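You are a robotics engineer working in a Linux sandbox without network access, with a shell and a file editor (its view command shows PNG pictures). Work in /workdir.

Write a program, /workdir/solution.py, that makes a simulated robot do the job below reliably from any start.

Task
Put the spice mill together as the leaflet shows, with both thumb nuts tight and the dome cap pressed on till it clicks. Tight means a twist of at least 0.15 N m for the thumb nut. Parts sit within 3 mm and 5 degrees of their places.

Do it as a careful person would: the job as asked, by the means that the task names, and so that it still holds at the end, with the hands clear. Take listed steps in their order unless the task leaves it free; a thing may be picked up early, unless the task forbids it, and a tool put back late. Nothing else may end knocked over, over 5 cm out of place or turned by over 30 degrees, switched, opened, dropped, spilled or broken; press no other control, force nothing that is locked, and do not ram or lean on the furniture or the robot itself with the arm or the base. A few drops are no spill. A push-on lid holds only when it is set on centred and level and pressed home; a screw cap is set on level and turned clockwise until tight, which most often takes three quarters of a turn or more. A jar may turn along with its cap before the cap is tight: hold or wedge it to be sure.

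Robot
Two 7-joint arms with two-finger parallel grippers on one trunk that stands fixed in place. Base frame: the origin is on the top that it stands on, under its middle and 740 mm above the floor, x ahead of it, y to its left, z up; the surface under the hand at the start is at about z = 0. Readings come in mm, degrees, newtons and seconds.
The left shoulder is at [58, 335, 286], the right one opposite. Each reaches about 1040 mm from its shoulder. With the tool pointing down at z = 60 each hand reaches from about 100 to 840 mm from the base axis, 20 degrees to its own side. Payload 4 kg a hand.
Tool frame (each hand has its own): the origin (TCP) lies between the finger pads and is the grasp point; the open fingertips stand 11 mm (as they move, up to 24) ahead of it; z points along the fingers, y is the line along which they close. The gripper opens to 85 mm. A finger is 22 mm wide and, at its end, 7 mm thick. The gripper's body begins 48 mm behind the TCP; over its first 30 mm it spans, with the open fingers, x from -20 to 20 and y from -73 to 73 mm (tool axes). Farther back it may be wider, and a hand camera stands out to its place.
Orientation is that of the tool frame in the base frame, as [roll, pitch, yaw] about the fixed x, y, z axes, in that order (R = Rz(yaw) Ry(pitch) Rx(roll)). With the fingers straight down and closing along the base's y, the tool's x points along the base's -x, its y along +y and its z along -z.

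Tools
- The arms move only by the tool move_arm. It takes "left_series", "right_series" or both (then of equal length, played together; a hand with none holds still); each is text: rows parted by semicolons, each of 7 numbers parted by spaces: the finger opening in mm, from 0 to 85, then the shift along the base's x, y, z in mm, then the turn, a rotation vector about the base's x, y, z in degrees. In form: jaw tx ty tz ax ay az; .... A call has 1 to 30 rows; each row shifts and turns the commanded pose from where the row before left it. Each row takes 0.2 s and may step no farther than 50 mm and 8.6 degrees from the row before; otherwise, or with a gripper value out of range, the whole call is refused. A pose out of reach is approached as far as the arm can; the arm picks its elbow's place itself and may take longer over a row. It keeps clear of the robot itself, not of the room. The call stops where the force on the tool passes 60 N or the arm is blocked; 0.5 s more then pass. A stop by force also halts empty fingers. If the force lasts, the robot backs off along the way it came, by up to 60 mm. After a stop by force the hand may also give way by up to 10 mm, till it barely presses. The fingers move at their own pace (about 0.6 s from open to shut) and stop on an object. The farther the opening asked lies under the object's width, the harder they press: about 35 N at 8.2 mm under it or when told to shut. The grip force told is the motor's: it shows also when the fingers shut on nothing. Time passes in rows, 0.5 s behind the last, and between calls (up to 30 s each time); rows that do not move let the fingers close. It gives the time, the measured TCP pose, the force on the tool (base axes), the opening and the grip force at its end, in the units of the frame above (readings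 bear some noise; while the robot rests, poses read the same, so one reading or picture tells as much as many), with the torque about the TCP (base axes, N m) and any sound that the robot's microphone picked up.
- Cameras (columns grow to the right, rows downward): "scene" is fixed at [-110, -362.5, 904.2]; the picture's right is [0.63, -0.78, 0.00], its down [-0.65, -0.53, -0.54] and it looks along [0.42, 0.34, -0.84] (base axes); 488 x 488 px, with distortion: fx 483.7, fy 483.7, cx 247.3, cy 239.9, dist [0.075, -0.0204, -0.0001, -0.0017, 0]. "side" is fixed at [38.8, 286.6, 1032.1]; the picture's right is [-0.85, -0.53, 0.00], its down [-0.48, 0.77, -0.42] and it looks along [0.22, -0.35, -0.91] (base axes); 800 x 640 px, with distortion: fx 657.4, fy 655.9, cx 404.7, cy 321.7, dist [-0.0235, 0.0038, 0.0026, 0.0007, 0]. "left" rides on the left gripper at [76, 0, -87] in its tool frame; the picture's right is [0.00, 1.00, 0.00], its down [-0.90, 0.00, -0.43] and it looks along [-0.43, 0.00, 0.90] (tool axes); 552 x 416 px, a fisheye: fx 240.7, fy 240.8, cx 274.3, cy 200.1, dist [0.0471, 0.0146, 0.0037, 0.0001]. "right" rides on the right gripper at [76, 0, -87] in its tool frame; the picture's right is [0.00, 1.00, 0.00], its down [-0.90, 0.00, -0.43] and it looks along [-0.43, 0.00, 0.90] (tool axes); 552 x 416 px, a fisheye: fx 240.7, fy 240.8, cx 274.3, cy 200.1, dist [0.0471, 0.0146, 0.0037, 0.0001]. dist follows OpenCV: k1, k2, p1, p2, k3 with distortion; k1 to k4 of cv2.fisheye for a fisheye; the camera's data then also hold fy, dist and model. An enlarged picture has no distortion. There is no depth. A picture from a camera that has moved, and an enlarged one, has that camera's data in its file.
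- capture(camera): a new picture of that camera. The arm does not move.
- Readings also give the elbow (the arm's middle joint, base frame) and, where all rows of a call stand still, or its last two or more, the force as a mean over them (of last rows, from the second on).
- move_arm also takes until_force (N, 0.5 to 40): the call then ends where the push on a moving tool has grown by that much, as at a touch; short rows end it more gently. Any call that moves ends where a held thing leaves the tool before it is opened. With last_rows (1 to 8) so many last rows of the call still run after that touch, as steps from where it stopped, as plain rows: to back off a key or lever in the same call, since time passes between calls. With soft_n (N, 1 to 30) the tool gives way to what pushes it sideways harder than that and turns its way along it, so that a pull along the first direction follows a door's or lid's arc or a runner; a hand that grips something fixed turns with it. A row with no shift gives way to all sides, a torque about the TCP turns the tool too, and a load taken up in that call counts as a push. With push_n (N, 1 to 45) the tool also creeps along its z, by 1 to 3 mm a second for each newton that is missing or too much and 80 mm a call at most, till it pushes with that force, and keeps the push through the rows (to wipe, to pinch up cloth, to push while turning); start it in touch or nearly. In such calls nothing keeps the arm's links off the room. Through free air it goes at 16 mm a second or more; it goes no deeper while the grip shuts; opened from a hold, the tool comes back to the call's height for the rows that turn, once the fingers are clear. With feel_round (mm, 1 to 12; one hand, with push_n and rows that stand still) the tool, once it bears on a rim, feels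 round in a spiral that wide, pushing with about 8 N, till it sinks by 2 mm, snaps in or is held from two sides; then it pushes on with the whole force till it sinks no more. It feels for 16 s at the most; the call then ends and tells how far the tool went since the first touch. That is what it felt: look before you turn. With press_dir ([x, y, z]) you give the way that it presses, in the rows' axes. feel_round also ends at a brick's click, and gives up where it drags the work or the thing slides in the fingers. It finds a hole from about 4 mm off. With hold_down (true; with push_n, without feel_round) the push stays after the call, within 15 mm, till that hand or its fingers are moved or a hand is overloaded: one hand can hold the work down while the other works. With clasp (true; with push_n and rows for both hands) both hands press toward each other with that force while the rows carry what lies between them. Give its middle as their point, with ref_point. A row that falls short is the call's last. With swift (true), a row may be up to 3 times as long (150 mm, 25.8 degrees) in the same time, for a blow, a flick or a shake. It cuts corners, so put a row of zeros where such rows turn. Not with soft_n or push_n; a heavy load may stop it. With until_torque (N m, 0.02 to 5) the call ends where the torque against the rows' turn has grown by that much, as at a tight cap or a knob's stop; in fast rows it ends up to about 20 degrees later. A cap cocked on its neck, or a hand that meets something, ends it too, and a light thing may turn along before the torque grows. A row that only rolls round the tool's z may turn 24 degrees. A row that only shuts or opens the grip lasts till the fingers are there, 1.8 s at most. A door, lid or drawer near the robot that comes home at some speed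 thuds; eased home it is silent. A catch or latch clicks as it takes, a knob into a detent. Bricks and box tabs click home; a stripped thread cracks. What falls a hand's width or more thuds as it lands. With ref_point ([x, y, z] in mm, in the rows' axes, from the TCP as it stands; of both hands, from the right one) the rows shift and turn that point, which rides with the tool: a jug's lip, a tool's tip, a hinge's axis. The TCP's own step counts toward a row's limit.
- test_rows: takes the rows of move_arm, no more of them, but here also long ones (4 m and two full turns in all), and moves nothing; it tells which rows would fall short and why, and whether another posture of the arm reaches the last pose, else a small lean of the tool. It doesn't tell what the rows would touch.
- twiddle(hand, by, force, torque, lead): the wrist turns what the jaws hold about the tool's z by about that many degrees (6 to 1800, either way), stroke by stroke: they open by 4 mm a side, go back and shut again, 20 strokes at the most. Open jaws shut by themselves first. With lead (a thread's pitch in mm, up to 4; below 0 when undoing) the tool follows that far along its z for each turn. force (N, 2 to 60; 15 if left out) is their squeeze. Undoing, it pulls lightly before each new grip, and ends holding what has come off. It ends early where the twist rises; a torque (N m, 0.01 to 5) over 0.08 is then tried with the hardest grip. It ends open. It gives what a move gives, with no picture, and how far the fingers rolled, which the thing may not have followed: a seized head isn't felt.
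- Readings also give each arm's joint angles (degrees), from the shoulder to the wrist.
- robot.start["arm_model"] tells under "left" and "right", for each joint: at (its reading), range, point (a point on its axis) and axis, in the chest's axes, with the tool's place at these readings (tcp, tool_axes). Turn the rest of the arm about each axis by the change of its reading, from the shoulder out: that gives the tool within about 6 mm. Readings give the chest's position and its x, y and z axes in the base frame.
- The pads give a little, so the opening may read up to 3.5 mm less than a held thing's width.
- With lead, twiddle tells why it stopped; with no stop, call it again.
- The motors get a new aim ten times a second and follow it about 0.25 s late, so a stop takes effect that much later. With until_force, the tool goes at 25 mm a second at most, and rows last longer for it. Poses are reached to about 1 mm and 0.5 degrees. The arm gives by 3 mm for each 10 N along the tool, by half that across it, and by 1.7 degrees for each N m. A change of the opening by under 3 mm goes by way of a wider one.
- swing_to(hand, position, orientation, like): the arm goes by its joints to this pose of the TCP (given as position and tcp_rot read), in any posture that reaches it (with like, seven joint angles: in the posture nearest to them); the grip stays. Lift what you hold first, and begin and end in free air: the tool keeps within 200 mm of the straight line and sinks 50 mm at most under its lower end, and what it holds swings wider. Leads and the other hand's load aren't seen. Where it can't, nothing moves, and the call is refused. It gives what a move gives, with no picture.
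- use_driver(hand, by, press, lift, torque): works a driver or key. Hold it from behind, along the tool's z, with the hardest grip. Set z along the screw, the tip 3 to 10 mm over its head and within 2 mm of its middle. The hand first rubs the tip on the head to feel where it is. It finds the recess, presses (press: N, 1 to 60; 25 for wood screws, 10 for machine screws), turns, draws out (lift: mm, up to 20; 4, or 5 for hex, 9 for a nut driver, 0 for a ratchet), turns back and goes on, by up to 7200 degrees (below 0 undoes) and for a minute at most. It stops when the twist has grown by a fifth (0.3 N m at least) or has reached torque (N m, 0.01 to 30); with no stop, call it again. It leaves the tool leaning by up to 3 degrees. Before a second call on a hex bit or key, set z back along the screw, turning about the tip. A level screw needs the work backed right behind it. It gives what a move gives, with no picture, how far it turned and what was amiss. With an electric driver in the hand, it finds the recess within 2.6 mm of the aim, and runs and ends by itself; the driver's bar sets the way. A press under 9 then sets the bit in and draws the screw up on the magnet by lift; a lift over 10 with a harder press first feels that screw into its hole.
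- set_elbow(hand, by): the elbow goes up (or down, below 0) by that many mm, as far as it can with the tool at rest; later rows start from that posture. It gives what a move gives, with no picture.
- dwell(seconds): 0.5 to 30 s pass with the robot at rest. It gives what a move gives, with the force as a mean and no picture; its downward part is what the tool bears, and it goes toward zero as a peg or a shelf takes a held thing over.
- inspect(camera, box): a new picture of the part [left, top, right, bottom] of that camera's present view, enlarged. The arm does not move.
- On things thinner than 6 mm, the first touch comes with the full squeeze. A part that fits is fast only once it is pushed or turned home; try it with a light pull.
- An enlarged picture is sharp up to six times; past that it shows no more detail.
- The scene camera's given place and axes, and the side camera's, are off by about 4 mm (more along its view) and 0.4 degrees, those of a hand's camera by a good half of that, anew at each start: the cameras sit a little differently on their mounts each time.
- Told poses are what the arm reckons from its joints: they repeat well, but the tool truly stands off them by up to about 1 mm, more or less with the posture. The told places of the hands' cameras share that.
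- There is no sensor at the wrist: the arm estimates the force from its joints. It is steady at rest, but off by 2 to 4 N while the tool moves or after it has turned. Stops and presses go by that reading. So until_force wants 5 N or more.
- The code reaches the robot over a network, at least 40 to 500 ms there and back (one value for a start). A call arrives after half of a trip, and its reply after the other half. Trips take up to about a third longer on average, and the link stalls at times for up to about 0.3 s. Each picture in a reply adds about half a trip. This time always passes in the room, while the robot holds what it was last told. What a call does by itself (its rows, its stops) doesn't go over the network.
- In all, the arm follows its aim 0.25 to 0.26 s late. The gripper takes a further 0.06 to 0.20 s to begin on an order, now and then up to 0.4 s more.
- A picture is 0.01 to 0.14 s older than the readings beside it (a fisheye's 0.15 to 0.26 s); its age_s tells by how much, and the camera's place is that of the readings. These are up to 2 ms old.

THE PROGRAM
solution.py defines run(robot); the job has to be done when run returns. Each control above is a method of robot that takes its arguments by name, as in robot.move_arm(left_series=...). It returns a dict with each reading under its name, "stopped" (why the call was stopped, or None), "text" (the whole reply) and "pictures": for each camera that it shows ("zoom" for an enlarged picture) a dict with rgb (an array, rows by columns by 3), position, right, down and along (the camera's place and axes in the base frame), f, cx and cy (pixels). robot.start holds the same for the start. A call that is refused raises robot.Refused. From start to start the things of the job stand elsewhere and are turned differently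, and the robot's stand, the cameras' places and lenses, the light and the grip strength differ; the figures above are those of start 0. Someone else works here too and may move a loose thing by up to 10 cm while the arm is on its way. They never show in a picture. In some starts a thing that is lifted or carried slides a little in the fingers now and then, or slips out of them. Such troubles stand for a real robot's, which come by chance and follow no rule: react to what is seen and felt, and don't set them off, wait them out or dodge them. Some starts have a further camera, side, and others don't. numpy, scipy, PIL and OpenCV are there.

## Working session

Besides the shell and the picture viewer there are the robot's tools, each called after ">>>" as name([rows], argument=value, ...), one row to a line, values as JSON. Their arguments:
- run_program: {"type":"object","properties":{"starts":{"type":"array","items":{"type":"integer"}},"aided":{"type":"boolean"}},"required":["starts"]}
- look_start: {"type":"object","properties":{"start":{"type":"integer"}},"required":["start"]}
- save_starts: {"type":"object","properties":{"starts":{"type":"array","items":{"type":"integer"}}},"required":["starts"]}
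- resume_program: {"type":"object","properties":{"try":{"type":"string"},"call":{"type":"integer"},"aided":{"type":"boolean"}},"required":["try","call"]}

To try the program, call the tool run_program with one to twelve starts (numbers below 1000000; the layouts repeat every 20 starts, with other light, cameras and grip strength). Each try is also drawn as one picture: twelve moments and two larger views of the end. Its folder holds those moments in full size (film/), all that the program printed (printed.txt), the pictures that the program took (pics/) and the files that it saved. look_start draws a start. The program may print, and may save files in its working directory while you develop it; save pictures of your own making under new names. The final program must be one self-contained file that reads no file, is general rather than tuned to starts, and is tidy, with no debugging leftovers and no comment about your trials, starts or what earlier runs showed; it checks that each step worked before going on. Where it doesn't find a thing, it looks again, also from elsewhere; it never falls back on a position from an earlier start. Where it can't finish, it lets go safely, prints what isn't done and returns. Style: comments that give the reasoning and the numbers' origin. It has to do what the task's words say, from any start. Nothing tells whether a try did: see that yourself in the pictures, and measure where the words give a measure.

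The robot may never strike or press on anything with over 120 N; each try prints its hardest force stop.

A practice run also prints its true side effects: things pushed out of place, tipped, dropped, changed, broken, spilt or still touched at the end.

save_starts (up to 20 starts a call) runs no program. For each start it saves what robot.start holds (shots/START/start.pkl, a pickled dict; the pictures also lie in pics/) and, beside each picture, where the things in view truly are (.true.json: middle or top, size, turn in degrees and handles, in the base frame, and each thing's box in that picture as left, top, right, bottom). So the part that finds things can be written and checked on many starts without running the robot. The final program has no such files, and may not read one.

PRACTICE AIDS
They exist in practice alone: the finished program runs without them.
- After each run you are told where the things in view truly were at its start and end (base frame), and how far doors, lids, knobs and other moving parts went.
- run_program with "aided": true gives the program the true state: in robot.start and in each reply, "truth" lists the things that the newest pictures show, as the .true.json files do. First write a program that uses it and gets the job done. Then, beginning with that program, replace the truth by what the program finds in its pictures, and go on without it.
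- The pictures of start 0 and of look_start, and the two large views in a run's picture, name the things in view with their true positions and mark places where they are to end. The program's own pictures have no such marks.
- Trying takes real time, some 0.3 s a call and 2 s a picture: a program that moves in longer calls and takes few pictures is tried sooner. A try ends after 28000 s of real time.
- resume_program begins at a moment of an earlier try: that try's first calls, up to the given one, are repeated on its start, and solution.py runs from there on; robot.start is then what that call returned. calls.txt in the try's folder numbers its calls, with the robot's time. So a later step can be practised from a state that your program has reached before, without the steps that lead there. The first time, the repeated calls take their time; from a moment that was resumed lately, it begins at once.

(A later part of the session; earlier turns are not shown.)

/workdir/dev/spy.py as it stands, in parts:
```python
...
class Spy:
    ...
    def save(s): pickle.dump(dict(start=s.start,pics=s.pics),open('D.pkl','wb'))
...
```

View /workdir/runs/044_start1718/film.png

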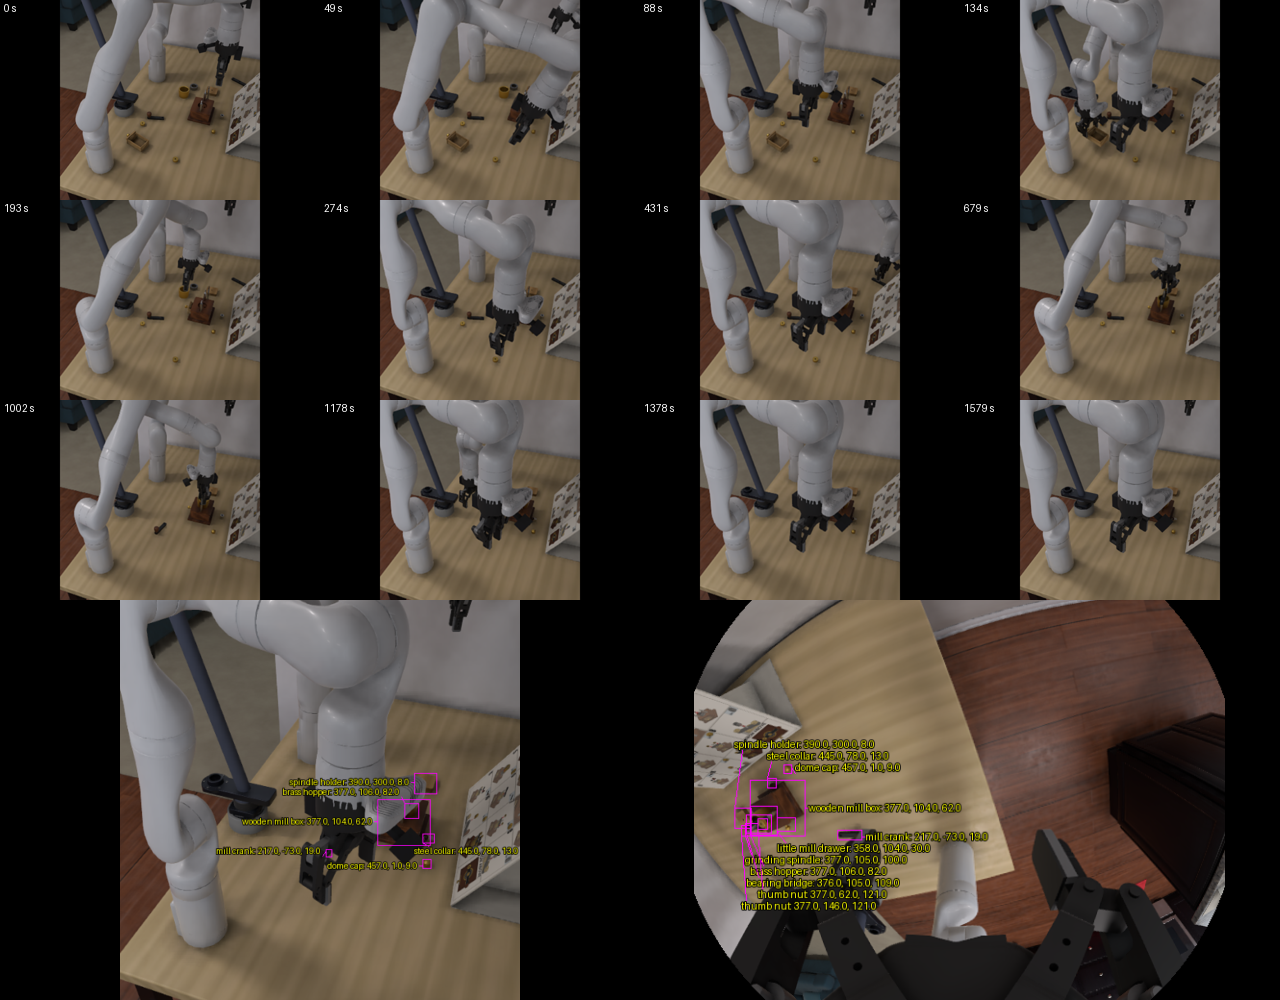

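View /workdir/runs/044_start1000/film.png

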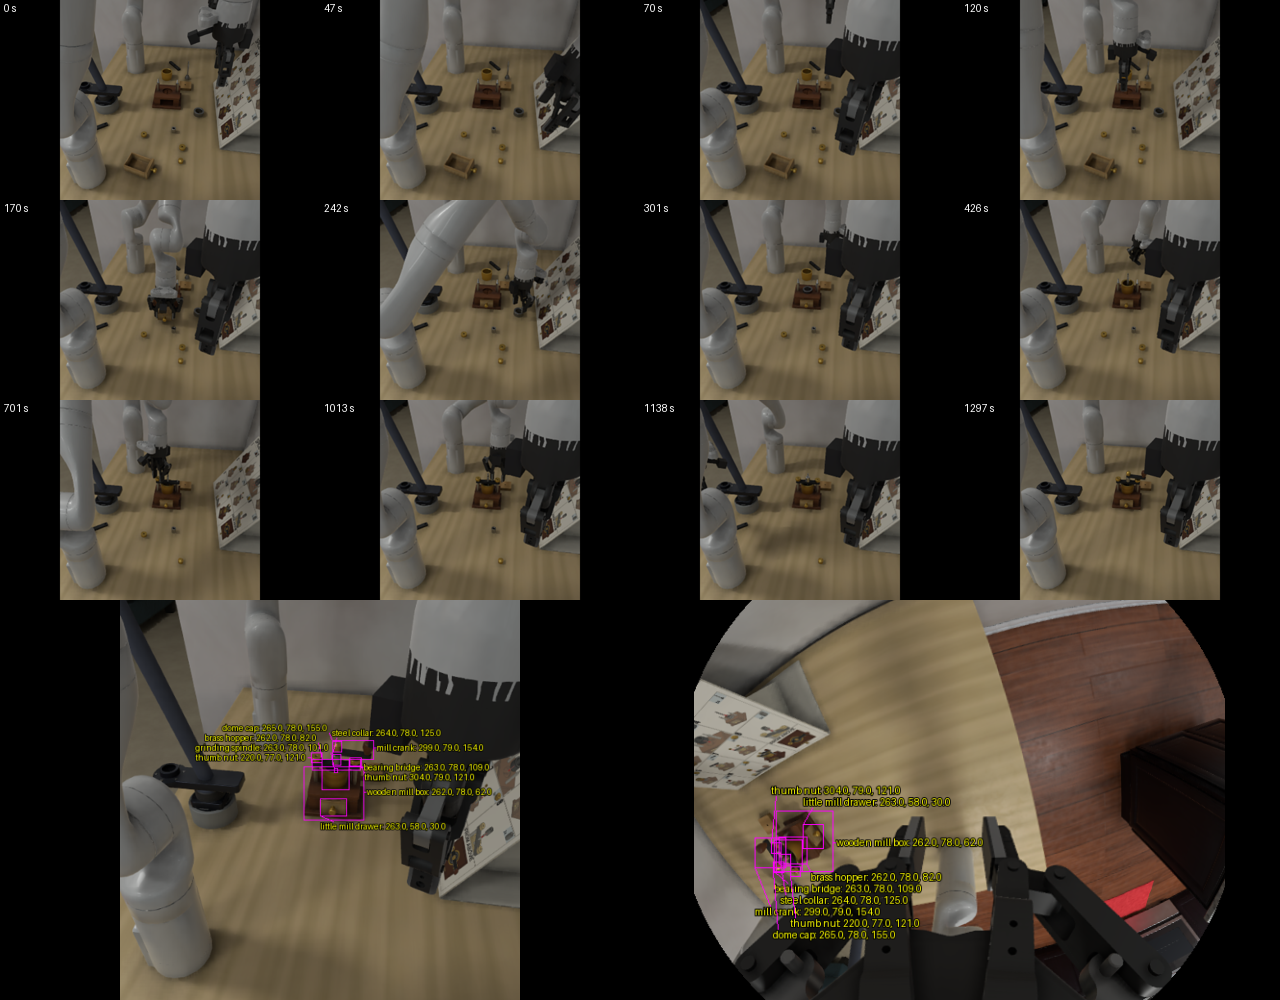

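```bash
cd /workdir/runs/044_start1718; ls; ls pics | tail -60; tail -150 calls.txt | cut -c1-220
```

```text
calls.txt
film
film.png
pics
printed.txt
solution.py
440_zoom.json
440_zoom.png
442_left.json
442_left.png
445_zoom.json
445_zoom.png
447_zoom.json
447_zoom.png
453_left.json
453_left.png
454_zoom.json
454_zoom.png
456_left.json
456_left.png
457_zoom.json
457_zoom.png
459_left.json
459_left.png
467_zoom.json
467_zoom.png
469_zoom.json
469_zoom.png
473_right.json
473_right.png
474_zoom.json
474_zoom.png
476_right.json
476_right.png
477_zoom.json
477_zoom.png
482_zoom.json
482_zoom.png
484_zoom.json
484_zoom.png
489_left.json
489_left.png
490_zoom.json
490_zoom.png
492_left.json
492_left.png
493_zoom.json
493_zoom.png
495_left.json
495_left.png
501_zoom.json
501_zoom.png
503_zoom.json
503_zoom.png
511_right.json
511_right.png
512_zoom.json
512_zoom.png
515_right.json
515_right.png
516_zoom.json
516_zoom.png
521_zoom.json
521_zoom.png
523_zoom.json
523_zoom.png
323 1134.0 s inspect
324 1134.8 s inspect
325 1138.9 s move_arm
326 1139.4 s inspect
327 1147.0 s move_arm
328 1147.6 s capture
329 1148.3 s inspect
330 1153.6 s move_arm
331 1154.1 s capture
332 1154.9 s inspect
333 1159.3 s move_arm
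334 1159.8 s capture
335 1165.7 s move_arm
336 1166.1 s capture
337 1167.0 s inspect
338 1172.9 s move_arm
339 1178.0 s move_arm
340 1178.5 s inspect
341 1184.0 s move_arm
342 1184.5 s inspect
343 1186.5 s move_arm
344 1189.1 s move_arm
345 1190.5 s move_arm
346 1195.3 s move_arm
347 1200.6 s move_arm
348 1201.2 s capture
349 1201.9 s inspect
350 1208.0 s move_arm
351 1208.5 s capture
352 1209.3 s inspect
353 1213.8 s move_arm
354 1214.3 s capture
355 1222.3 s move_arm
356 1225.5 s move_arm
357 1227.9 s swing_to
358 1235.4 s move_arm
359 1236.6 s move_arm
360 1240.8 s move_arm
361 1241.3 s inspect
362 1247.3 s move_arm
363 1247.8 s inspect
364 1250.3 s move_arm
365 1254.8 s move_arm
366 1260.0 s move_arm
367 1260.5 s capture
368 1261.3 s inspect
369 1267.5 s move_arm
370 1268.0 s capture
371 1268.7 s inspect
372 1275.7 s move_arm
373 1278.4 s swing_to
374 1284.9 s move_arm
375 1289.2 s move_arm
376 1289.7 s inspect
377 1295.2 s move_arm
378 1295.7 s inspect
379 1297.9 s move_arm
380 1302.2 s move_arm
381 1307.4 s move_arm
382 1307.8 s capture
383 1308.6 s inspect
384 1314.7 s move_arm
385 1315.1 s capture
386 1316.0 s inspect
387 1320.5 s move_arm
388 1321.0 s capture
389 1325.3 s move_arm
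390 1329.8 s move_arm
391 1330.2 s inspect
392 1335.3 s move_arm
393 1335.8 s inspect
394 1337.8 s move_arm
395 1341.1 s move_arm
396 1342.8 s move_arm
397 1347.5 s move_arm
398 1352.9 s move_arm
399 1353.4 s capture
400 1354.1 s inspect
401 1360.2 s move_arm
402 1360.7 s capture
403 1361.5 s inspect
404 1366.1 s move_arm
405 1366.6 s capture
406 1374.5 s move_arm
407 1377.7 s move_arm
408 1379.8 s swing_to
409 1386.9 s move_arm
410 1388.3 s move_arm
411 1392.4 s move_arm
412 1392.9 s inspect
413 1398.7 s move_arm
414 1399.2 s inspect
415 1401.7 s move_arm
416 1405.8 s move_arm
417 1410.9 s move_arm
418 1411.3 s capture
419 1412.1 s inspect
420 1418.4 s move_arm
421 1418.8 s capture
422 1419.5 s inspect
423 1427.0 s move_arm
424 1429.4 s swing_to
425 1436.1 s move_arm
426 1440.5 s move_arm
427 1440.9 s inspect
428 1447.1 s move_arm
429 1447.5 s inspect
430 1450.1 s move_arm
431 1454.5 s move_arm
432 1459.8 s move_arm
433 1460.3 s capture
434 1461.1 s inspect
435 1467.5 s move_arm
436 1468.0 s capture
437 1468.7 s inspect
438 1473.0 s move_arm
439 1473.5 s capture
440 1481.3 s move_arm
441 1484.3 s move_arm
442 1486.5 s swing_to
443 1493.1 s move_arm
444 1497.3 s move_arm
445 1497.8 s inspect
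446 1503.2 s move_arm
447 1503.6 s inspect
448 1505.8 s move_arm
449 1508.6 s move_arm
450 1510.4 s move_arm
451 1511.9 s move_arm
452 1513.6 s move_arm
453 1518.5 s move_arm
454 1523.6 s move_arm
455 1524.2 s capture
456 1525.0 s inspect
457 1531.3 s move_arm
458 1532.0 s capture
459 1532.7 s inspect
460 1539.8 s move_arm
461 1541.3 s swing_to
462 1548.1 s move_arm
463 1552.6 s move_arm
464 1553.0 s inspect
465 1558.3 s move_arm
466 1558.8 s inspect
467 1560.7 s move_arm
468 1563.5 s move_arm
469 1565.2 s move_arm
470 1570.0 s move_arm
471 1576.5 s move_arm
472 1578.9 s swing_to
```

```bash
cd /workdir/runs/044_start1718/pics; ls *_zoom.png | tail -75 | tr '\n' ' '; python - <<'E'
import glob, json, numpy as np
from PIL import Image, ImageDraw
fs=sorted(glob.glob('*_zoom.png'))[-60:]
W=Image.new('RGB',(1600,960))
for k,f in enumerate(fs):
    im=Image.open(f).convert('RGB').resize((160,160)); ImageDraw.Draw(im).text((2,2),f[:3],fill=(255,255,0)); W.paste(im,(k%10*160,k//10*160))
W.save('/tmp/m.png')
E
cat /workdir/src/30_parts.py | sed -n 1,130p
```

```text
214_zoom.png 219_zoom.png 222_zoom.png 228_zoom.png 229_zoom.png 232_zoom.png 233_zoom.png 241_zoom.png 242_zoom.png 245_zoom.png 248_zoom.png 254_zoom.png 255_zoom.png 257_zoom.png 258_zoom.png 264_zoom.png 265_zoom.png 270_zoom.png 273_zoom.png 281_zoom.png 288_zoom.png 295_zoom.png 296_zoom.png 303_zoom.png 306_zoom.png 312_zoom.png 313_zoom.png 317_zoom.png 318_zoom.png 323_zoom.png 324_zoom.png 329_zoom.png 331_zoom.png 340_zoom.png 349_zoom.png 356_zoom.png 357_zoom.png 362_zoom.png 364_zoom.png 374_zoom.png 375_zoom.png 377_zoom.png 380_zoom.png 383_zoom.png 388_zoom.png 392_zoom.png 394_zoom.png 401_zoom.png 404_zoom.png 414_zoom.png 416_zoom.png 421_zoom.png 424_zoom.png 429_zoom.png 431_zoom.png 437_zoom.png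 440_zoom.png 445_zoom.png 447_zoom.png 454_zoom.png 457_zoom.png 467_zoom.png 469_zoom.png 474_zoom.png 477_zoom.png 482_zoom.png 484_zoom.png 490_zoom.png 493_zoom.png 501_zoom.png 503_zoom.png 512_zoom.png 516_zoom.png 521_zoom.png 523_zoom.png # ----------------------------------------------------------------------------
# The mill's parts and the gripper. All sizes are measured on enlarged pictures.
# Each part's origin is in its underside, on the axis by which it is fitted.
# ----------------------------------------------------------------------------

POST_X = 42.0


def bore(radius, bottom, top, x=0.0, y=0.0, stuff=None):
    return Lathe([(radius, bottom - 0.1), (radius, top + 0.1)], stuff, shift(x, y))


def tube(outer, inner, height, spacing):
    """A steel tube with 0.6 mm chamfers."""
    return Shape([Lathe([(outer - 0.6, 0), (outer, 0.6), (outer, height - 0.6), (outer - 0.6, height)], "steel")],
                 [Lathe([(inner + 0.6, -0.1), (inner, 0.6), (inner, height - 0.6), (inner + 0.6, height + 0.1)])],
                 spacing)


SHAPES = {
    "box": Shape(
        [Block(65, 56, (0, 8.5), "walnut", 2), Block(55, 46, (12, 52), "walnut"), Block(57, 48, (52, 59), "walnut", 5)]
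        + [Lathe([(6, 59), (6, 104.7), (2.4, 104.7), (2.4, 123), (1.7, 124)], None, shift(x), smooth=[3])
           for x in (-POST_X, POST_X)],
        [Block(30, (-46.1, 34), (11, 46.3)), bore(22.6, 52.1, 59, stuff="walnut"), bore(3.5, 46, 52),
         bore(4, 46, 52, y=11.5), bore(4, 46, 52, y=-11.5)], 2.0),
    "drawer": Shape(  # its walls are 32 mm high but rounded, so their outline shows lower
        [Block(27, (-25.5, 52.5), (0, 30.6), "beech", 1), Block(29, (-33.5, -25.5), (0, 35.4), "beech", 1),
         Lathe([(5, 0), (3.8, 7.5), (8, 11), (8, 17), (6, 19)], "brass", shift(0, -33.5, 18) @ turn(x=90), [4])],
        [Block(23, (-21.5, 48.5), (4, 30.7), "beech")], 2.0),
    "ring": tube(22, 14.5, 20, 1.2),
    "spindle": Shape(
        [Lathe([(2, 0), (3, 1), (3, 5), (13.5, 5), (13.5, 9), (7, 24)], "steel", smooth=[4]),
         Lathe([(4, 24), (4, 90), (3.7, 99), (2.2, 99), (2.2, 107), (1.3, 108)], smooth=[2, 4])],
        spacing=0.8),
    "hopper": Shape(
        [Lathe([(27, 0), (27, 13), (29, 22), (29, 45)], "brass", smooth=[1, 2])],
        [Lathe([(22.5, -0.1), (22.5, 44), (23.6, 45.1)], "brass")], 1.5),
    "bridge": Shape(
        [Block(52, 9, (0, 9), "black", 5)], [bore(4.4, 0, 9), bore(3, 0, 9, POST_X), bore(3, 0, 9, -POST_X)], 1.2),
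    "nut": Shape(
        [Lathe([(6.1, 0), (6.7, 0.6), (6.7, 3), (11.2, 4.4), (11.8, 5), (11.8, 13.4), (11.2, 14)], "brass")],
        [Lathe([(3.2, -0.1), (2.5, 0.7), (2.5, 13.3), (3.2, 14.1)])], 0.7),
    "collar": tube(9, 4.4, 22, 0.6),
    "crank": Shape(
        [Block((-9, 71), 8, (0, 9), "black", 4),
         Lathe([(6, 9), (11, 23.5), (11.3, 32), (10, 35.8), (6.5, 38)], "walnut", shift(63.5), smooth=[1, 2, 3, 4])],
        [Block(3.35, 3.35, (-0.1, 9.1))], 1.0),
    "cap": Shape(
        [Lathe([(8.4, 0), (9, 0.6), (9, 8.3), (9, 11.6), (4.5, 17)], "brass")],
        [Lathe([(3.3, -0.1), (2.6, 0.6), (2.6, 8.3)])], 0.6),
    "holder": Shape([Block(30, 30, (0, 16), "beech", 6)], [bore(3.4, 8, 16)], 1.5),
}

# The spindle counts as round until the crank has to go on its square.
SQUARE = Shape([Lathe([(4, 89), (4, 90)], smooth=[0]), Block(2.85, 2.85, (90, 99)),
                Lathe([(2.2, 99), (2.2, 107), (1.3, 108)], smooth=[1])], spacing=0.4)

# The ways in which a part can lie on the table, as turns from upright, nearest to upright first.
RESTS = {
    "box": [],
    "holder": [],
    "drawer": [(-90, 0, 0), (0, 90, 0), (0, -90, 0), (183, 0, 0)],
    "ring": [(90, 0, 0)],
    "spindle": [(96.5, 0, 0), (88, 0, 0)],  # with its tip on the table, or on a ledge
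    "hopper": [(90, 0, 0), (180, 0, 0)],
    "bridge": [(90, 0, 0)],
    "nut": [(40, 0, 0), (90, 0, 0), (180, 0, 0)],
    "collar": [(90, 0, 0)],
    "crank": [(82, 0, 0), (-82, 0, 0)],
    "cap": [(90, 0, 0), (125, 0, 0), (180, 0, 0)],
}
PROPPED = (18, 0, 0)  # a ring or hopper with one side up on the plinth or the holder leans by 9 to 26 degrees
# The least turn about its own z after which a part looks the same; 0 for round ones.
PERIOD = {"box": 360, "drawer": 360, "crank": 360, "bridge": 180, "holder": 90}
ALIKE_UPSIDE_DOWN = ("ring", "bridge", "collar")

# The trunk with its leaning mast and the arms' columns; the leaflet, an A3 board leaning back over its foot.
TRUNK = Shape([Lathe([(47, 0), (47, 50), (36, 50), (36, 90)]), Block((-112, 72), 30, (90, 112)),
               Lathe([(19, 0), (19, 350)], None, shift(z=112) @ turn(y=-14))], spacing=5)
COLUMN = Shape([Lathe([(48, 0), (48, 330)])], spacing=7)
LEAFLET = [(Shape([Block((0, 193), 210, (0, 3))], spacing=8), np.eye(4)),
           (Shape([Block((0, 297), 210, (-3, 0))], spacing=6), shift(z=3) @ turn(y=-62))]


def resting(name, lean=(0, 0, 0)):
    """The pose of a part that lies on the table, turned by `lean`, with its middle over the origin."""
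    points = apply(turn(*lean), SHAPES[name].hull)
    middle = apply(turn(*lean), SHAPES[name].centre)
    return shift(-middle[0], -middle[1], -points[:, 2].min()) @ turn(*lean)


def ways_to_lie(name, lean, spot, step=10):
    """The poses of a part that lies at a spot, turned every way that makes a difference."""
    period = PERIOD.get(name, step) if lean[0] % 180 == lean[1] == 0 else 360
    return [pose(spot) @ turn(z=yaw) @ resting(name, lean) for yaw in range(0, period, step)]


def play(name, T):
    """How far a lying part's pose may be off in each of its six freedoms; a fallen one may lean on something."""
    return [9, 9, 0, 0, 0, 9 * (name in PERIOD)] if is_upright(T) else [9, 9, 1.5, 4, 4, 9]


def fingertip(opening):
    """How far the fingertips stand ahead of the TCP: they swing on 57 mm links, from 11 (open) to 24 (shut)."""
    return 24.3 - 57 * (1 - math.sqrt(1 - ((opening / 2 - 5.7) / 57) ** 2))


@functools.cache
def hand_shape(opening):
    """The gripper, its camera and the arm's last link, in the tool frame."""
    tip, half = fingertip(opening), opening / 2
    solids = [Block(25, 42, (-105, -48)), Block((-52, -25), 17, (-118, -80)), Block((35, 100), 14, (-143, -80)),
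              Block((35, 80), 46, (-170, -143)), Lathe([(50, -350), (46, -143), (38, -143), (38, -100)])]
    for side in (1, -1):
        solids += [Block(x, (side * half, side * y), z) for x, y, z in (
            (11, half + 7.5, (tip - 37.5, tip)), (8, half + 13.5, (tip - 45, tip - 6.5)),
            (20, half + 33, (tip - 60, tip - 37.5)), (20, max(half + 33, 64), (-100, tip - 56)))]
    return Shape(solids, spacing=5)


def pad_strips(y, z):
    """The light strips that the finger pads show to the hand's camera."""
    return Shape([Block((10.99, 11), side * np.array(y), z) for side in (1, -1)], spacing=0.7)


OPEN = 85
PAD_STRIPS = {0: pad_strips((0.92, 5.65), (-13.0, 20.75)), OPEN: pad_strips((44.24, 49.37), (-26.0, 7.85))}
```

View /tmp/m.png

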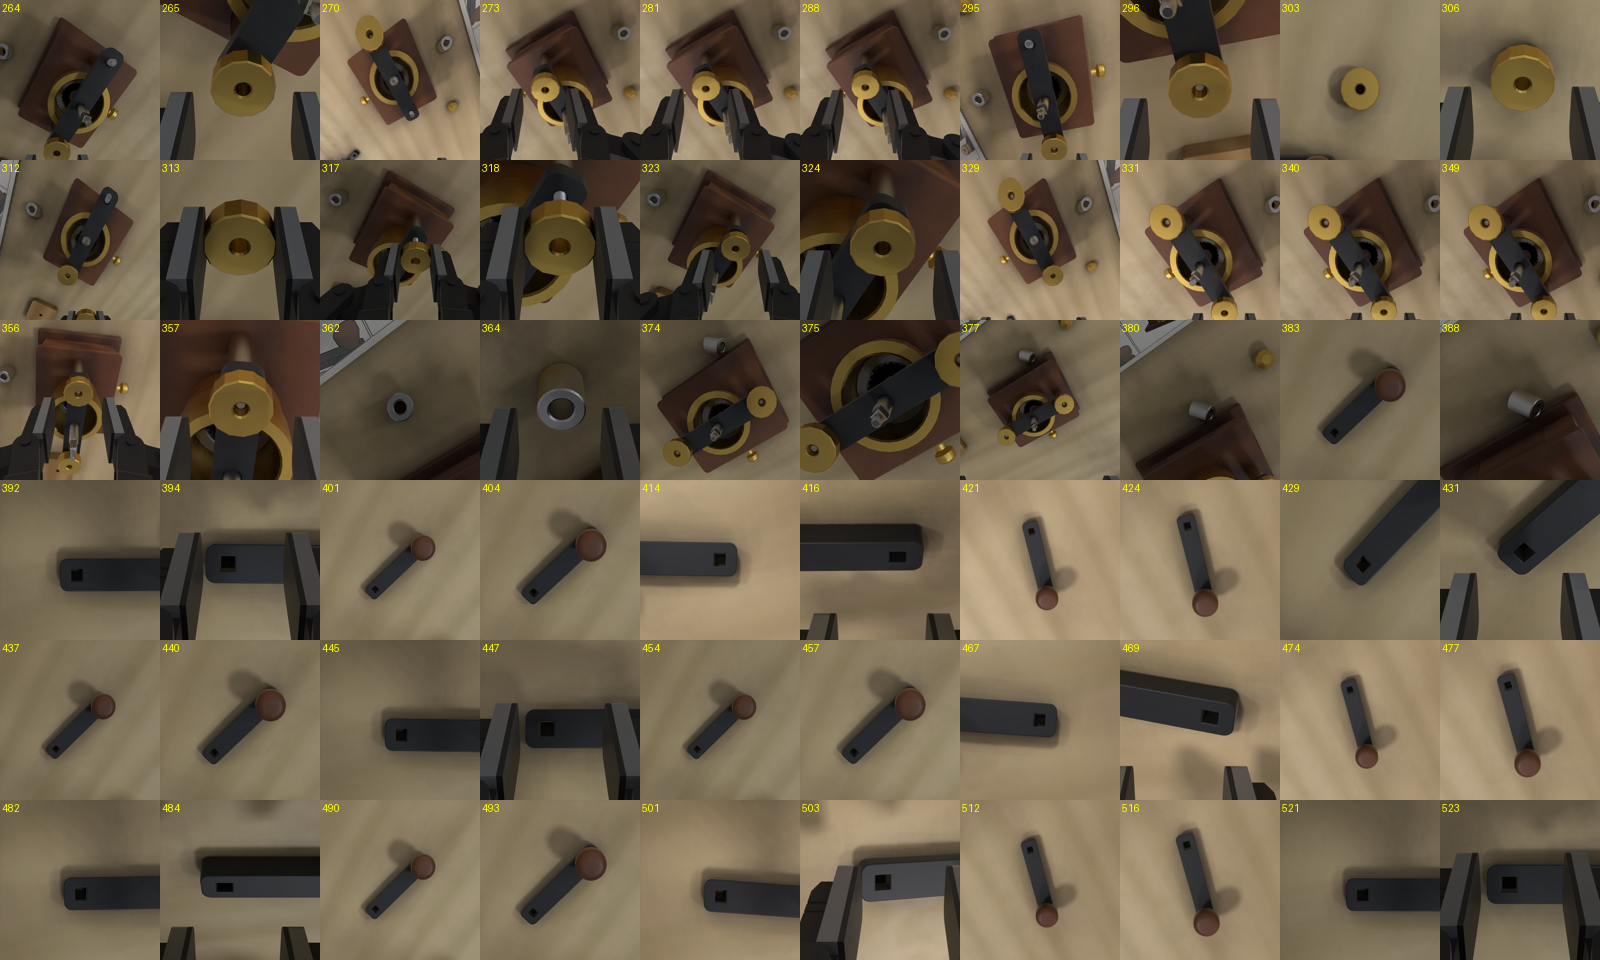

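```bash
cd /workdir; cat src/40_view.py src/70_survey.py
```

```text
# ----------------------------------------------------------------------------
# Pictures, and fitting shapes to them.
# ----------------------------------------------------------------------------

# Mean and spread of each material's tone (see View) less the table's, over parts in many pictures.
TONES = {
    "table": ((-0.1, 0, 0), (0.3, 0.035, 0.04)),
    "beech": ((-0.4, 0.14, -0.08), (0.4, 0.05, 0.06)),
    "black": ((-0.85, -0.14, 0.21), (0.35, 0.07, 0.08)),
    "brass": ((-0.4, 0.15, -0.38), (0.5, 0.09, 0.13)),
    "steel": ((-0.4, -0.06, 0.12), (0.5, 0.08, 0.11)),
    "walnut": ((-0.65, 0.31, 0.04), (0.4, 0.1, 0.06)),
}


def camera_pose(picture):
    axes = np.array([picture["right"], picture["down"], picture["along"]], float).T
    return pose(picture["position"], Rotation.from_matrix(axes).as_matrix())


def project(lens, camera, points):
    """Pixels of points, for the pinhole, radial and fisheye lens models."""
    x, y, z = np.moveaxis(apply(inverse(camera), points), -1, 0)
    if lens.get("model") == "fisheye":
        r = np.hypot(x, y) + 1e-9
        t = np.arctan2(r, z)
        gain = t * np.polyval([*lens["dist"][::-1], 1], t * t) / r
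        u, v = x * gain, y * gain
    else:
        u, v = x / np.maximum(z, 1), y / np.maximum(z, 1)
        if lens.get("model") == "radial":
            k1, k2, p1, p2, k3 = lens["dist"]
            r2 = np.minimum(u * u + v * v, 2)
            gain = np.polyval([k3, k2, k1, 1], r2)
            u, v = (u * gain + 2 * p1 * u * v + p2 * (r2 + 2 * u * u),
                    v * gain + 2 * p2 * u * v + p1 * (r2 + 2 * v * v))
    return np.stack([lens["f"] * u + lens["cx"], lens.get("fy", lens["f"]) * v + lens["cy"]], -1)


def sample(image, pixels):
    """Values of an image at an array of rows by columns of pixels."""
    pixels = np.clip(pixels, -1e4, 1e4).astype(np.float32)
    return cv2.remap(image, pixels[..., 0], pixels[..., 1], cv2.INTER_LINEAR, borderMode=cv2.BORDER_REPLICATE)


def doubled(normals):
    """Directions with their angles doubled, so that opposite ones agree."""
    nx, ny = normals.T
    return np.c_[nx * nx - ny * ny, 2 * nx * ny]


class View:
    """A picture with its camera, and the known bodies (shape, pose) that stand in its way."""

    def __init__(self, picture, camera=None, screens=(), table_tone=None):
        self.lens, self.rgb, self.screens = picture, np.asarray(picture["rgb"]), list(screens)
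        self.table_tone = table_tone
        self.camera = camera_pose(picture) if camera is None else camera
        self.size = np.array(self.rgb.shape[1::-1])
        # Logarithms make contrasts independent of the light; the offset keeps the grain of black parts down.
        r, g, b = np.moveaxis(np.log(self.rgb.astype(np.float32) + 12), -1, 0)
        self.tone = np.dstack([(r + g + b) / 3, 1.5 * (r - g), b - g])

    @property
    def eye(self):
        return self.camera[:3, 3]

    def project(self, points):
        return project(self.lens, self.camera, points)

    def shows(self, pixels, border=3):
        return ((pixels >= border) & (pixels < self.size - border)).all(-1)

    def slope(self, point, directions):
        """Pixels per mm as the point moves along each of the directions (one column each)."""
        return (self.project(point + np.asarray(directions)) - self.project(point)).T

    def scale(self, point):
        """Pixels per mm across the line of sight."""
        return np.linalg.svd(self.slope(point, np.eye(3)), compute_uv=False)[1]

    @functools.lru_cache(8)
    def blurred(self, sigma):
        return cv2.GaussianBlur(self.tone, (0, 0), sigma)

    @functools.lru_cache(8)
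    def likeness(self, stuff):
        """For each pixel, the chance that it shows this material and not the table or anything else."""
        def density(name):
            mean, spread = np.float32(TONES[name])
            return np.exp(-0.5 * (((self.blurred(1.2) - self.table_tone - mean) / spread) ** 2).sum(-1))
        own = density(stuff)
        return own / (own + 0.02 + (0 if stuff == "table" else 3 * density("table")))

    @functools.lru_cache(8)
    def grain(self, sigma):
        """Cosine and sine of twice the direction across the edge at each pixel; near zero where there is none."""
        dx, dy = (cv2.Sobel(self.blurred(sigma), -1, *order, scale=2.5 * sigma / 8) for order in ((1, 0), (0, 1)))
        field = np.dstack([(dx * dx - dy * dy).sum(-1), (2 * dx * dy).sum(-1)])
        return field / (norm(field, axis=-1, keepdims=True) + 0.15 ** 2)

    def covered(self):
        """The pixels that the known bodies cover, with a fringe for their shadows."""
        mask = np.zeros(self.rgb.shape[:2], np.uint8)
        for shape, T in self.screens:
            for lump in shape.lumps:
                points = apply(T, lump)
                ahead = points[apply(inverse(self.camera), points)[:, 2] > 20]
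                if len(ahead):
                    cv2.fillConvexPoly(mask, cv2.convexHull(self.project(ahead).round().astype(np.int32)), 1)
        return cv2.dilate(mask, np.ones((7, 7))) > 0

    def screened(self, points):
        hidden = np.zeros(len(points), bool)
        for shape, T in self.screens:
            back = inverse(T)
            hidden |= shape.hides(apply(back, points), apply(back, self.eye), margin=0.2)
        return hidden

    def outline(self, shape, T, most=900):
        """The shape's edges that this picture shows, in the shape's own frame."""
        edges = shape.outline(apply(inverse(T), self.eye), most)
        points = apply(T, edges[:, :3])
        return edges[self.shows(self.project(points)) & ~self.screened(points)]

    def faces(self, shape, T, most):
        """Points of the shape's skin that face this camera, in the base frame, and their materials."""
        mirrors_table = (shape.stuff == "steel") & (shape.distance(shape.skin + T[2, :3]) < 0.5)  # it doesn't face up
        some = thinned(np.flatnonzero((shape.stuff != "") & ~mirrors_table), most)
        some = some[~shape.hides(shape.skin[some], apply(inverse(T), self.eye))]
        return apply(T, shape.skin[some]), shape.stuff[some]

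    def colour_match(self, pixels, stuffs):
        """For each row of pixels, how well they show the materials that they should."""
        return sum(sample(self.likeness(stuff), pixels[:, stuffs == stuff]).sum(1)
                   for stuff in set(stuffs)) / max(len(stuffs), 1) + np.zeros(len(pixels))

    def trace(self, edges):
        """Pixels and unit normals of edges given in the base frame."""
        pixels = self.project(edges[:, :3])
        along = unit(self.project(edges[:, :3] + 0.05 * edges[:, 3:]) - pixels)
        return pixels, np.c_[-along[:, 1], along[:, 0]]

    def nearest_edges(self, pixels, normals, reach):
        """Offset along each normal to the likeliest edge within `reach` pixels, and its sureness (0 to 1)."""
        sigma = min(3, max(1, round(reach / 5)))
        offsets = np.arange(-math.ceil(2 * reach) - 3, math.ceil(2 * reach) + 4) / 2
        profile = sample(self.blurred(sigma), pixels[:, None] + offsets[:, None] * normals[:, None])
        # Times 2.5 sigma, the gradient's peak is the height of the step that made it.
        step = norm(profile[:, 4:] - profile[:, :-4], axis=2) / 2 * 2.5 * math.hypot(sigma, 1)
        before, here, after, offsets = step[:, :-2], step[:, 1:-1], step[:, 2:], offsets[3:-3]
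        sure = np.clip((here - 0.05) / 0.12, 0, 1) * ((here >= before) & (here > after))
        best = np.arange(len(pixels)), np.argmax(sure * here ** 0.25 * np.exp(-(offsets / reach) ** 2), axis=1)
        bend = np.minimum(before[best] - 2 * here[best] + after[best], -1e-6)
        return offsets[best[1]] + np.clip(0.25 * (before[best] - after[best]) / bend, -0.25, 0.25), sure[best]


def fit(sights, T, frame, spread, reach):
    """Refine a pose by laying shapes' outlines on the edges in pictures; `sights` holds (view, shape) pairs.

    The pose may shift along and turn about the axes of `frame` by about `spread` (three mm, three degrees).
    Edges are sought `reach` mm away at first, then ever nearer. Also gives the share of the outline that was found.
    """
    def moved(x):
        return frame @ shift(*x[:3]) @ turn(*x[3:]) @ inverse(frame) @ T

    x, stiffness = np.zeros(6), np.diag(1 / np.maximum(spread, 1e-3) ** 2)
    scales = [view.scale(apply(T, shape.centre)) for view, shape in sights]
    for stage, share in enumerate((1, 0.7, 0.5, 0.3, 0.15, 0, 0)):
        if stage % 3 == 0:
            outlines = [view.outline(shape, moved(x)) for view, shape in sights]
        rows = []
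        for (view, _), edges, scale in zip(sights, outlines, scales):
            if len(edges) < 12:
                return T, 0.0
            near = max(reach * share, 0.6, 3 / scale)
            pixels, normals = view.trace(moved_edges(moved(x), edges))
            offsets, sure = view.nearest_edges(pixels, normals, near * scale)
            slopes = [((view.project(apply(moved(x + dx), edges[:, :3])) - pixels) * normals).sum(1) / scale / 0.01
                      for dx in 0.01 * np.eye(6)]
            rows.append(np.c_[offsets / scale, sure, np.full(len(sure), near), np.transpose(slopes)])
        rows = np.vstack(rows)
        (offsets, sure, near), slopes, step = rows[:, :3].T, rows[:, 3:], np.zeros(6)
        for _ in range(5):
            agree = sure / (1 + ((offsets - slopes @ step) / (0.6 * near)) ** 2) ** 2
            # Errors along an outline hang together, so all of it counts as 20 independent points.
            weighted = slopes.T * agree * 20 / len(rows) / (0.3 * near) ** 2
            step = np.linalg.solve(weighted @ slopes + stiffness, weighted @ offsets - stiffness @ x)
        x = x + step
    return moved(x), float(np.mean(sure * (np.abs(offsets) < 0.7 * near)))


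def search(view, shape, poses, reach):
    """Slide each pose over the level by up to `reach` mm; the best matches of edges and colour, best first."""
    breadth = norm((apply(poses[0], shape.hull) - apply(poses[0], shape.centre))[:, :2], axis=1).max()
    blur = max(0.7, breadth / 20, reach / 100)
    steps = np.arange(-reach, reach + 1, 1.4 * blur)
    grid = np.float32(list(itertools.product(steps, steps)))
    grain = view.grain(round(max(1.0, blur * view.scale(apply(poses[0], shape.centre))), 1))

    def slid(points, slides):
        pixels = view.project(points)
        slopes = np.float32([view.project(points + axis) - pixels for axis in (X, Y)])
        return np.float32(pixels) + np.tensordot(slides, slopes, 1)

    def scores(edges, points, stuffs, slides):
        field = sample(grain, slid(edges[:, :3], slides)).reshape(len(slides), -1)
        return (field @ np.float32(doubled(view.trace(edges)[1])).ravel() / len(edges)
                + 0.4 * view.colour_match(slid(points, slides), stuffs))

    matches = []
    for T in poses:
        points, stuffs = view.faces(shape, T, 80)
        edges = moved_edges(T, shape.outline(apply(inverse(T), view.eye), 160))
        slides = grid[np.argsort(-scores(thinned(edges, 24), thinned(points, 10), thinned(stuffs, 10), grid))[:400]]
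        score = scores(edges, points, stuffs, slides)
        for _ in range(3):
            best = slides[score.argmax()]
            matches.append((score.max(), shift(*best) @ T))
            score[norm(slides - best, axis=1) < 5 * blur] = -np.inf
    return sorted((match for match in matches if match[0] > -np.inf), key=first, reverse=True)


def edge_matches(view, shape, T, most):
    """How well an edge runs along each point of the outline (-1 to 1), and the points in units of the blur used."""
    edges = moved_edges(T, view.outline(shape, T, most))
    if len(edges) < 30:
        return np.zeros(1), np.zeros((1, 2))
    pixels, normals = view.trace(edges)
    blur = round(max(1.2, view.scale(apply(T, shape.centre)) * (0.3 + shape.radius / 150)), 1)
    return (sample(view.grain(blur), pixels[None])[0] * doubled(normals)).sum(1), pixels / blur


def likelihood(view, shape, T):
    """How surely the picture shows the shape at that pose: fine edges in place, and the right colours."""
    points, stuffs = view.faces(shape, T, 200)
    seen = view.shows(view.project(points)) & ~view.screened(points)
    if seen.sum() <= len(seen) * (0.15 if shape is SHAPES["box"] else 0.4):
        return 0.0
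    colour_match = view.colour_match(view.project(points[seen])[None], stuffs[seen])[0]
    # Small shapes match by chance more easily than large ones.
    return edge_matches(view, shape, T, 400)[0].mean() * math.sqrt(colour_match) + 0.1 * math.log(shape.radius / 15)


def evidence(view, shape, T):
    """The length of edge that a pose explains: a nut upside down shows all that an upright one does, and more."""
    matches, points = edge_matches(view, shape, T, 1500)
    return ((matches - 0.15) / (cdist(points, points) < 4).sum(1)).sum()


def credit(view, name, T):
    """What speaks for a pose besides its edges: most parts stand upright.

    A small one that lies mirrors the table in its flanks, the steel collar most, and so shows less of its outline.
    Bare table all round it makes up for that.
    """
    shape = SHAPES[name]
    if is_upright(T) or shape.radius > 20:
        return 0.1 * is_upright(T)
    fringe = view.project(arc(apply(T, shape.centre), shape.radius + 2, 2)[None, :, :3])
    return (0.22 if name == "collar" else 0.1) * sample(view.likeness("table"), fringe).mean() ** 3


def recognise(view, name, poses, reach):
    """The likelihood and the pose of a part that lies within `reach` mm of one of the poses."""
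    shape, found = SHAPES[name], []
    for _, T in search(view, shape, poses, reach)[:3]:
        T, _ = fit([(view, shape)], T, pose(apply(T, shape.centre)), play(name, T), 1 + shape.radius / 12)
        is_new = all(norm(apply(T - U, shape.centre)) > 12 for body, U in view.screens if body is shape)  # two nuts
        found.append((is_new * (likelihood(view, shape, T) + credit(view, name, T)), T))
    return max(found, key=first)


# ----------------------------------------------------------------------------
# Finding things: wide pictures tell where the table isn't bare, enlarged ones what lies there.
# ----------------------------------------------------------------------------

CELL = 2.5
FLOOR_PLAN = np.moveaxis(np.mgrid[-200:900:CELL, -800:800:CELL, 0:1][..., 0], 0, -1)
KIT = ["box", "holder", "drawer", "ring", "spindle", "hopper", "bridge", "nut", "nut", "collar", "crank", "cap"]
# Spots that bring all of the table steeply under a camera, the likeliest first.
LOOKOUTS = [(330, 0), (330, 280), (330, -280), (110, 150), (110, -150), (500, 400), (500, -400),
            (220, 450), (220, -480), (-40, 170), (-40, -170)]
# The heights at which a falling part may stay: on the mill's plinth, lid, ring, bridge or spindle, or on the holder.
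LEDGES = {"box": (8.5, 59, 72, 114, 140), "holder": (16,)}
# In enlarged pictures a part's own shape reaches a likelihood of 0.5 to 0.9, and a wrong one seldom 0.45.
LIKELY, SURE = 0.4, 0.58


def missing(room):
    names = list(KIT)
    for thing in room.loose + room.fitted + [arm.load for arm in room.arms if arm.load]:
        names.remove(thing.name)
    return names


def from_above(view, mask):
    """A mask of a picture, laid on the table's plane."""
    pixels = view.project(FLOOR_PLAN)
    in_lens = norm(pixels - view.size / 2, axis=-1) < 0.47 * view.size[0]
    return (sample(np.float32(mask), pixels) > 0.5) & view.shows(pixels) & in_lens


def wide_view(room, arm):
    picture = room.link("capture", camera=arm.side)["pictures"][arm.side]
    view = View(picture, arm.tool @ arm.mount, room.screens(arm))
    if arm.table_tone is None:  # most of what lies under the hand is bare table
        under = (norm(FLOOR_PLAN[..., :2] - arm.tool[:2, 3], axis=-1) < 200) & from_above(view, ~view.covered())
        arm.table_tone = np.median(sample(view.tone, view.project(FLOOR_PLAN))[under], 0)
    view.table_tone = arm.table_tone
    return view


def find_furniture(room, views):
    """The table reaches as far as its wood shows; the leaflet's foot is a 420 mm wide notch in that wood."""
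    wood = np.any([from_above(view, (view.likeness("table") > 0.5) & ~view.covered()) for view in views], axis=0)
    labels, _ = ndimage.label(ndimage.binary_opening(wood, iterations=4))
    cells = FLOOR_PLAN[labels == np.bincount(labels[labels > 0]).argmax()]
    room.table = np.array([cells[:, :2].min(0), cells[:, :2].max(0)])
    wood = wood[FLOOR_PLAN[:, 0, 0] < room.table[1, 0] - 50]  # its back edge is no notch
    window = FLOOR_PLAN[:57, :193] - FLOOR_PLAN[20, 96]
    matches = []
    for yaw in np.arange(-7.5, 8, 0.75):
        x, y, _ = np.moveaxis(np.abs(apply(shift(x=-30) @ turn(z=-yaw), window)), -1, 0)
        foot = (x < 30) & (y < 210)
        rim = (apply(turn(z=-yaw), window)[..., 0] < 60) & (x < 50) & (y < 230) & ~foot
        _, score, _, (column, row) = cv2.minMaxLoc(
            cv2.matchTemplate(np.float32(wood), np.float32(rim) - np.float32(foot), cv2.TM_CCORR))
        matches.append((score, pose(FLOOR_PLAN[row + 20, column + 96]) @ turn(z=yaw)))
    room.leaflet = max(matches, key=first)[1]
    room.fixtures += [(shape, room.leaflet @ T) for shape, T in LEAFLET]


def on_table(room, points):
    """Whether points lie on the table and off the leaflet, whose drawings look like the parts."""
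    x, y, _ = np.moveaxis(apply(inverse(room.leaflet), points), -1, 0)
    within = (points[..., :2] > room.table[0] + 10) & (points[..., :2] < room.table[1] - 10)
    return within.all(-1) & ((x < -4) | (np.abs(y) > 214))


def identify(view, names, spot, reach, fallen):
    """The likeliest (likelihood, name, pose) for what lies at a spot. Likely sizes and upright poses go first."""
    names = sorted(set(names), key=lambda name: abs(math.log(SHAPES[name].radius / reach)))
    ways = [(name, (0, 0, 0)) for name in names] + [(name, lean) for name in names for lean in RESTS[name] if fallen]
    ways += [(name, PROPPED) for name in names if fallen and name in ("ring", "hopper")]
    top, best, finds = -np.inf, None, []
    for name, lean in ways:
        if top < SURE or (lean != PROPPED and (name == best or max(SHAPES[name].radius, SHAPES[best].radius) < 20)):
            score, T = recognise(view, name, ways_to_lie(name, lean, spot), reach)
            finds.append((score, name, T))
            top, best, _ = max(finds, key=first)
    poses = [T for score, name, T in finds if name == best and score > top - 0.25]
    return top, best, max(poses, key=lambda T: evidence(view, SHAPES[best], T))


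def is_taken(room, point):
    return any(thing.covers(point) for thing in room.loose)


def scan(room, arm, fallen):
    """Enlarge the unexplained patches near the hand, and note down what is sure.

    Gives the (promise, spot) of each patch that wants a better look, and guesses at what lies right under the hand.
    """
    view = wide_view(room, arm)
    # Shadows and glare differ from the table too, but they have no sharp edges.
    odd = (view.likeness("table") < 0.5) & ndimage.binary_dilation(norm(view.grain(1.0), axis=-1) > 0.45, iterations=3)
    distance = norm(FLOOR_PLAN[..., :2] - arm.tool[:2, 3], axis=-1)
    untried = on_table(room, FLOOR_PLAN) & (distance < 1.1 * view.eye[2])
    doubts, guesses = [], []
    for _ in missing(room):  # each round ends with a find, or is the last
        view.screens = room.screens(arm)
        labels, _ = ndimage.label(ndimage.binary_opening(from_above(view, odd & ~view.covered()) & untried))
        patches = [(distance[labels == k].mean(), labels == k)
                   for k, cells in enumerate(np.bincount(labels.ravel())) if k and cells * CELL ** 2 > 100]
        for away, patch in sorted(patches, key=first):
            spot = (FLOOR_PLAN[patch].min(0) + FLOOR_PLAN[patch].max(0)) / 2
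            reach, score = np.ptp(FLOOR_PLAN[patch], axis=0).max() / 2 + 10, LIKELY - 0.03
            if reach < 190 and away < 0.65 * view.eye[2]:
                close = room.look(arm, np.vstack([around(spot, reach + 25), spot + 115 * Z]))
                score, name, T = identify(close, missing(room), spot, reach, fallen or away < 60)
                score *= on_table(room, apply(T, SHAPES[name].centre))
                if score > SURE and (is_upright(T) or away < 130):  # from afar, the open drawer looks upside down
                    thing = Thing(name, T)  # a small find inside a large one was a piece of it, such as its knob
                    room.loose = [other for other in room.loose if not thing.covers(other.middle)] + [thing]
                    break
                if score > LIKELY and away < 60:
                    guesses.append((score, Thing(name, T)))
            doubts.append((score, spot))
            untried &= ~patch
        else:
            break
    return doubts, guesses


def believe(room, guesses):
    for _, thing in sorted(guesses, key=first, reverse=True):
        if thing.name in missing(room) and not is_taken(room, thing.middle):
            room.loose.append(thing)


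def survey(room, name=None, near=None):
    """Look over the table, beginning `near`, till such a part is found (or every part, if none is named)."""
    def is_done():
        return room.known(name) or not missing(room)

    lookouts = [np.r_[spot, 0.0] for spot in LOOKOUTS]
    if near is not None:
        lookouts = [near] + sorted(lookouts, key=lambda spot: norm(spot - near))
    # Each errand is (promise, spot, height of the hand). The first lookouts rank just under a likely find. Guesses
    # are believed once every promising patch has been looked at; the other patches and lookouts come after that.
    errands = [(LIKELY * (k < (1 if name else 3)) - 0.001 * k, spot, 320) for k, spot in enumerate(lookouts)]
    visited, guesses = [], []
    while errands and not is_done():
        _, spot, height = errands.pop(0)
        is_new = len(visited) < 25 and not is_taken(room, spot) and all(norm(spot - other) > 45 for other in visited)
        if height == 320 or is_new:
            visited += [spot] * (height < 320)
            if arm := hover_over(room, spot, height):
                doubts, more = scan(room, arm, fallen=bool(name))
                errands, guesses = errands + [(promise, spot, 220) for promise, spot in doubts], guesses + more
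        errands.sort(key=first, reverse=True)
        if not errands or errands[0][0] < LIKELY / 2:
            believe(room, guesses)


def search_on(room, base, name, aside=0):
    """Look for a part that has landed on the mill or on the holder, which a survey passes over."""
    if arm := hover_over(room, apply(base.pose, aside * Y), 270):
        view, space = room.look(arm, around(base.middle + 30 * Z, 120)), Space(room, arm)
        finds = [identify(view, [name], apply(base.pose, z * Z), 70, True) for z in LEDGES[base.name]]
        # One picture hardly tells the heights apart, but a part can't lie inside another.
        score, _, T = max(finds, key=lambda find: find[0] + 0.05 * min(space.gap(SHAPES[name], find[2]), 0))
        if score > SURE:
            room.loose.append(Thing(name, T))


def find_front(room):
    """From above the box looks the same both ways round. Its front is the side that isn't walnut in the middle."""
    box = room.box
    for out in sorted((box.pose[:3, 1], -box.pose[:3, 1]), key=lambda out: norm(box.middle + 170 * out - (300, 0, 0))):
        arm = hover_over(room, box.middle + 160 * out, 230, heading(out) + np.array([-90, -45, 45, 90]))
        if arm:
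            view = room.look(arm, around(box.middle, 85), [box])
            _, box.pose = recognise(view, "box", [box.pose, box.pose @ turn(z=180)], 8)
            facing = box.pose @ turn(z=180 * (box.pose[:3, 1] @ out > 0))
            middle, sides = (np.median(sample(view.tone, view.project(apply(facing, [[(x, -46, 33) for x in xs]]))), 1)
                             for xs in (range(-24, 25, 6), (-48, -42, -36, 36, 42, 48)))
            box.pose = facing @ turn(z=180 * (norm(middle - sides) < 0.25))
            room.front_known = True
            return


def follow_box(room):
    """Find the box again, with all that is on it, after it has been pushed or moved."""
    box, last = room.box, room.box.pose
    for spot in apply(last, [(0, 0, 0), (0, -90, 0), (90, 0, 0), (-90, 0, 0)]):
        if arm := hover_over(room, spot, 340):
            view, found = room.look(arm, around(last[:3, 3], 230)), []
            for _, box.pose in search(view, box.shape, [last @ turn(z=yaw) for yaw in range(-84, 85, 7)], 130)[:6]:
                view.screens = room.screens(arm, [box])
                found.append(recognise(view, "box", [box.pose], 0))
            score, box.pose = max(found + [(SURE, last)], key=first)
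            if score > SURE:
                room.box_moved = False
                return
    raise Setback("the box is nowhere to be seen")
```

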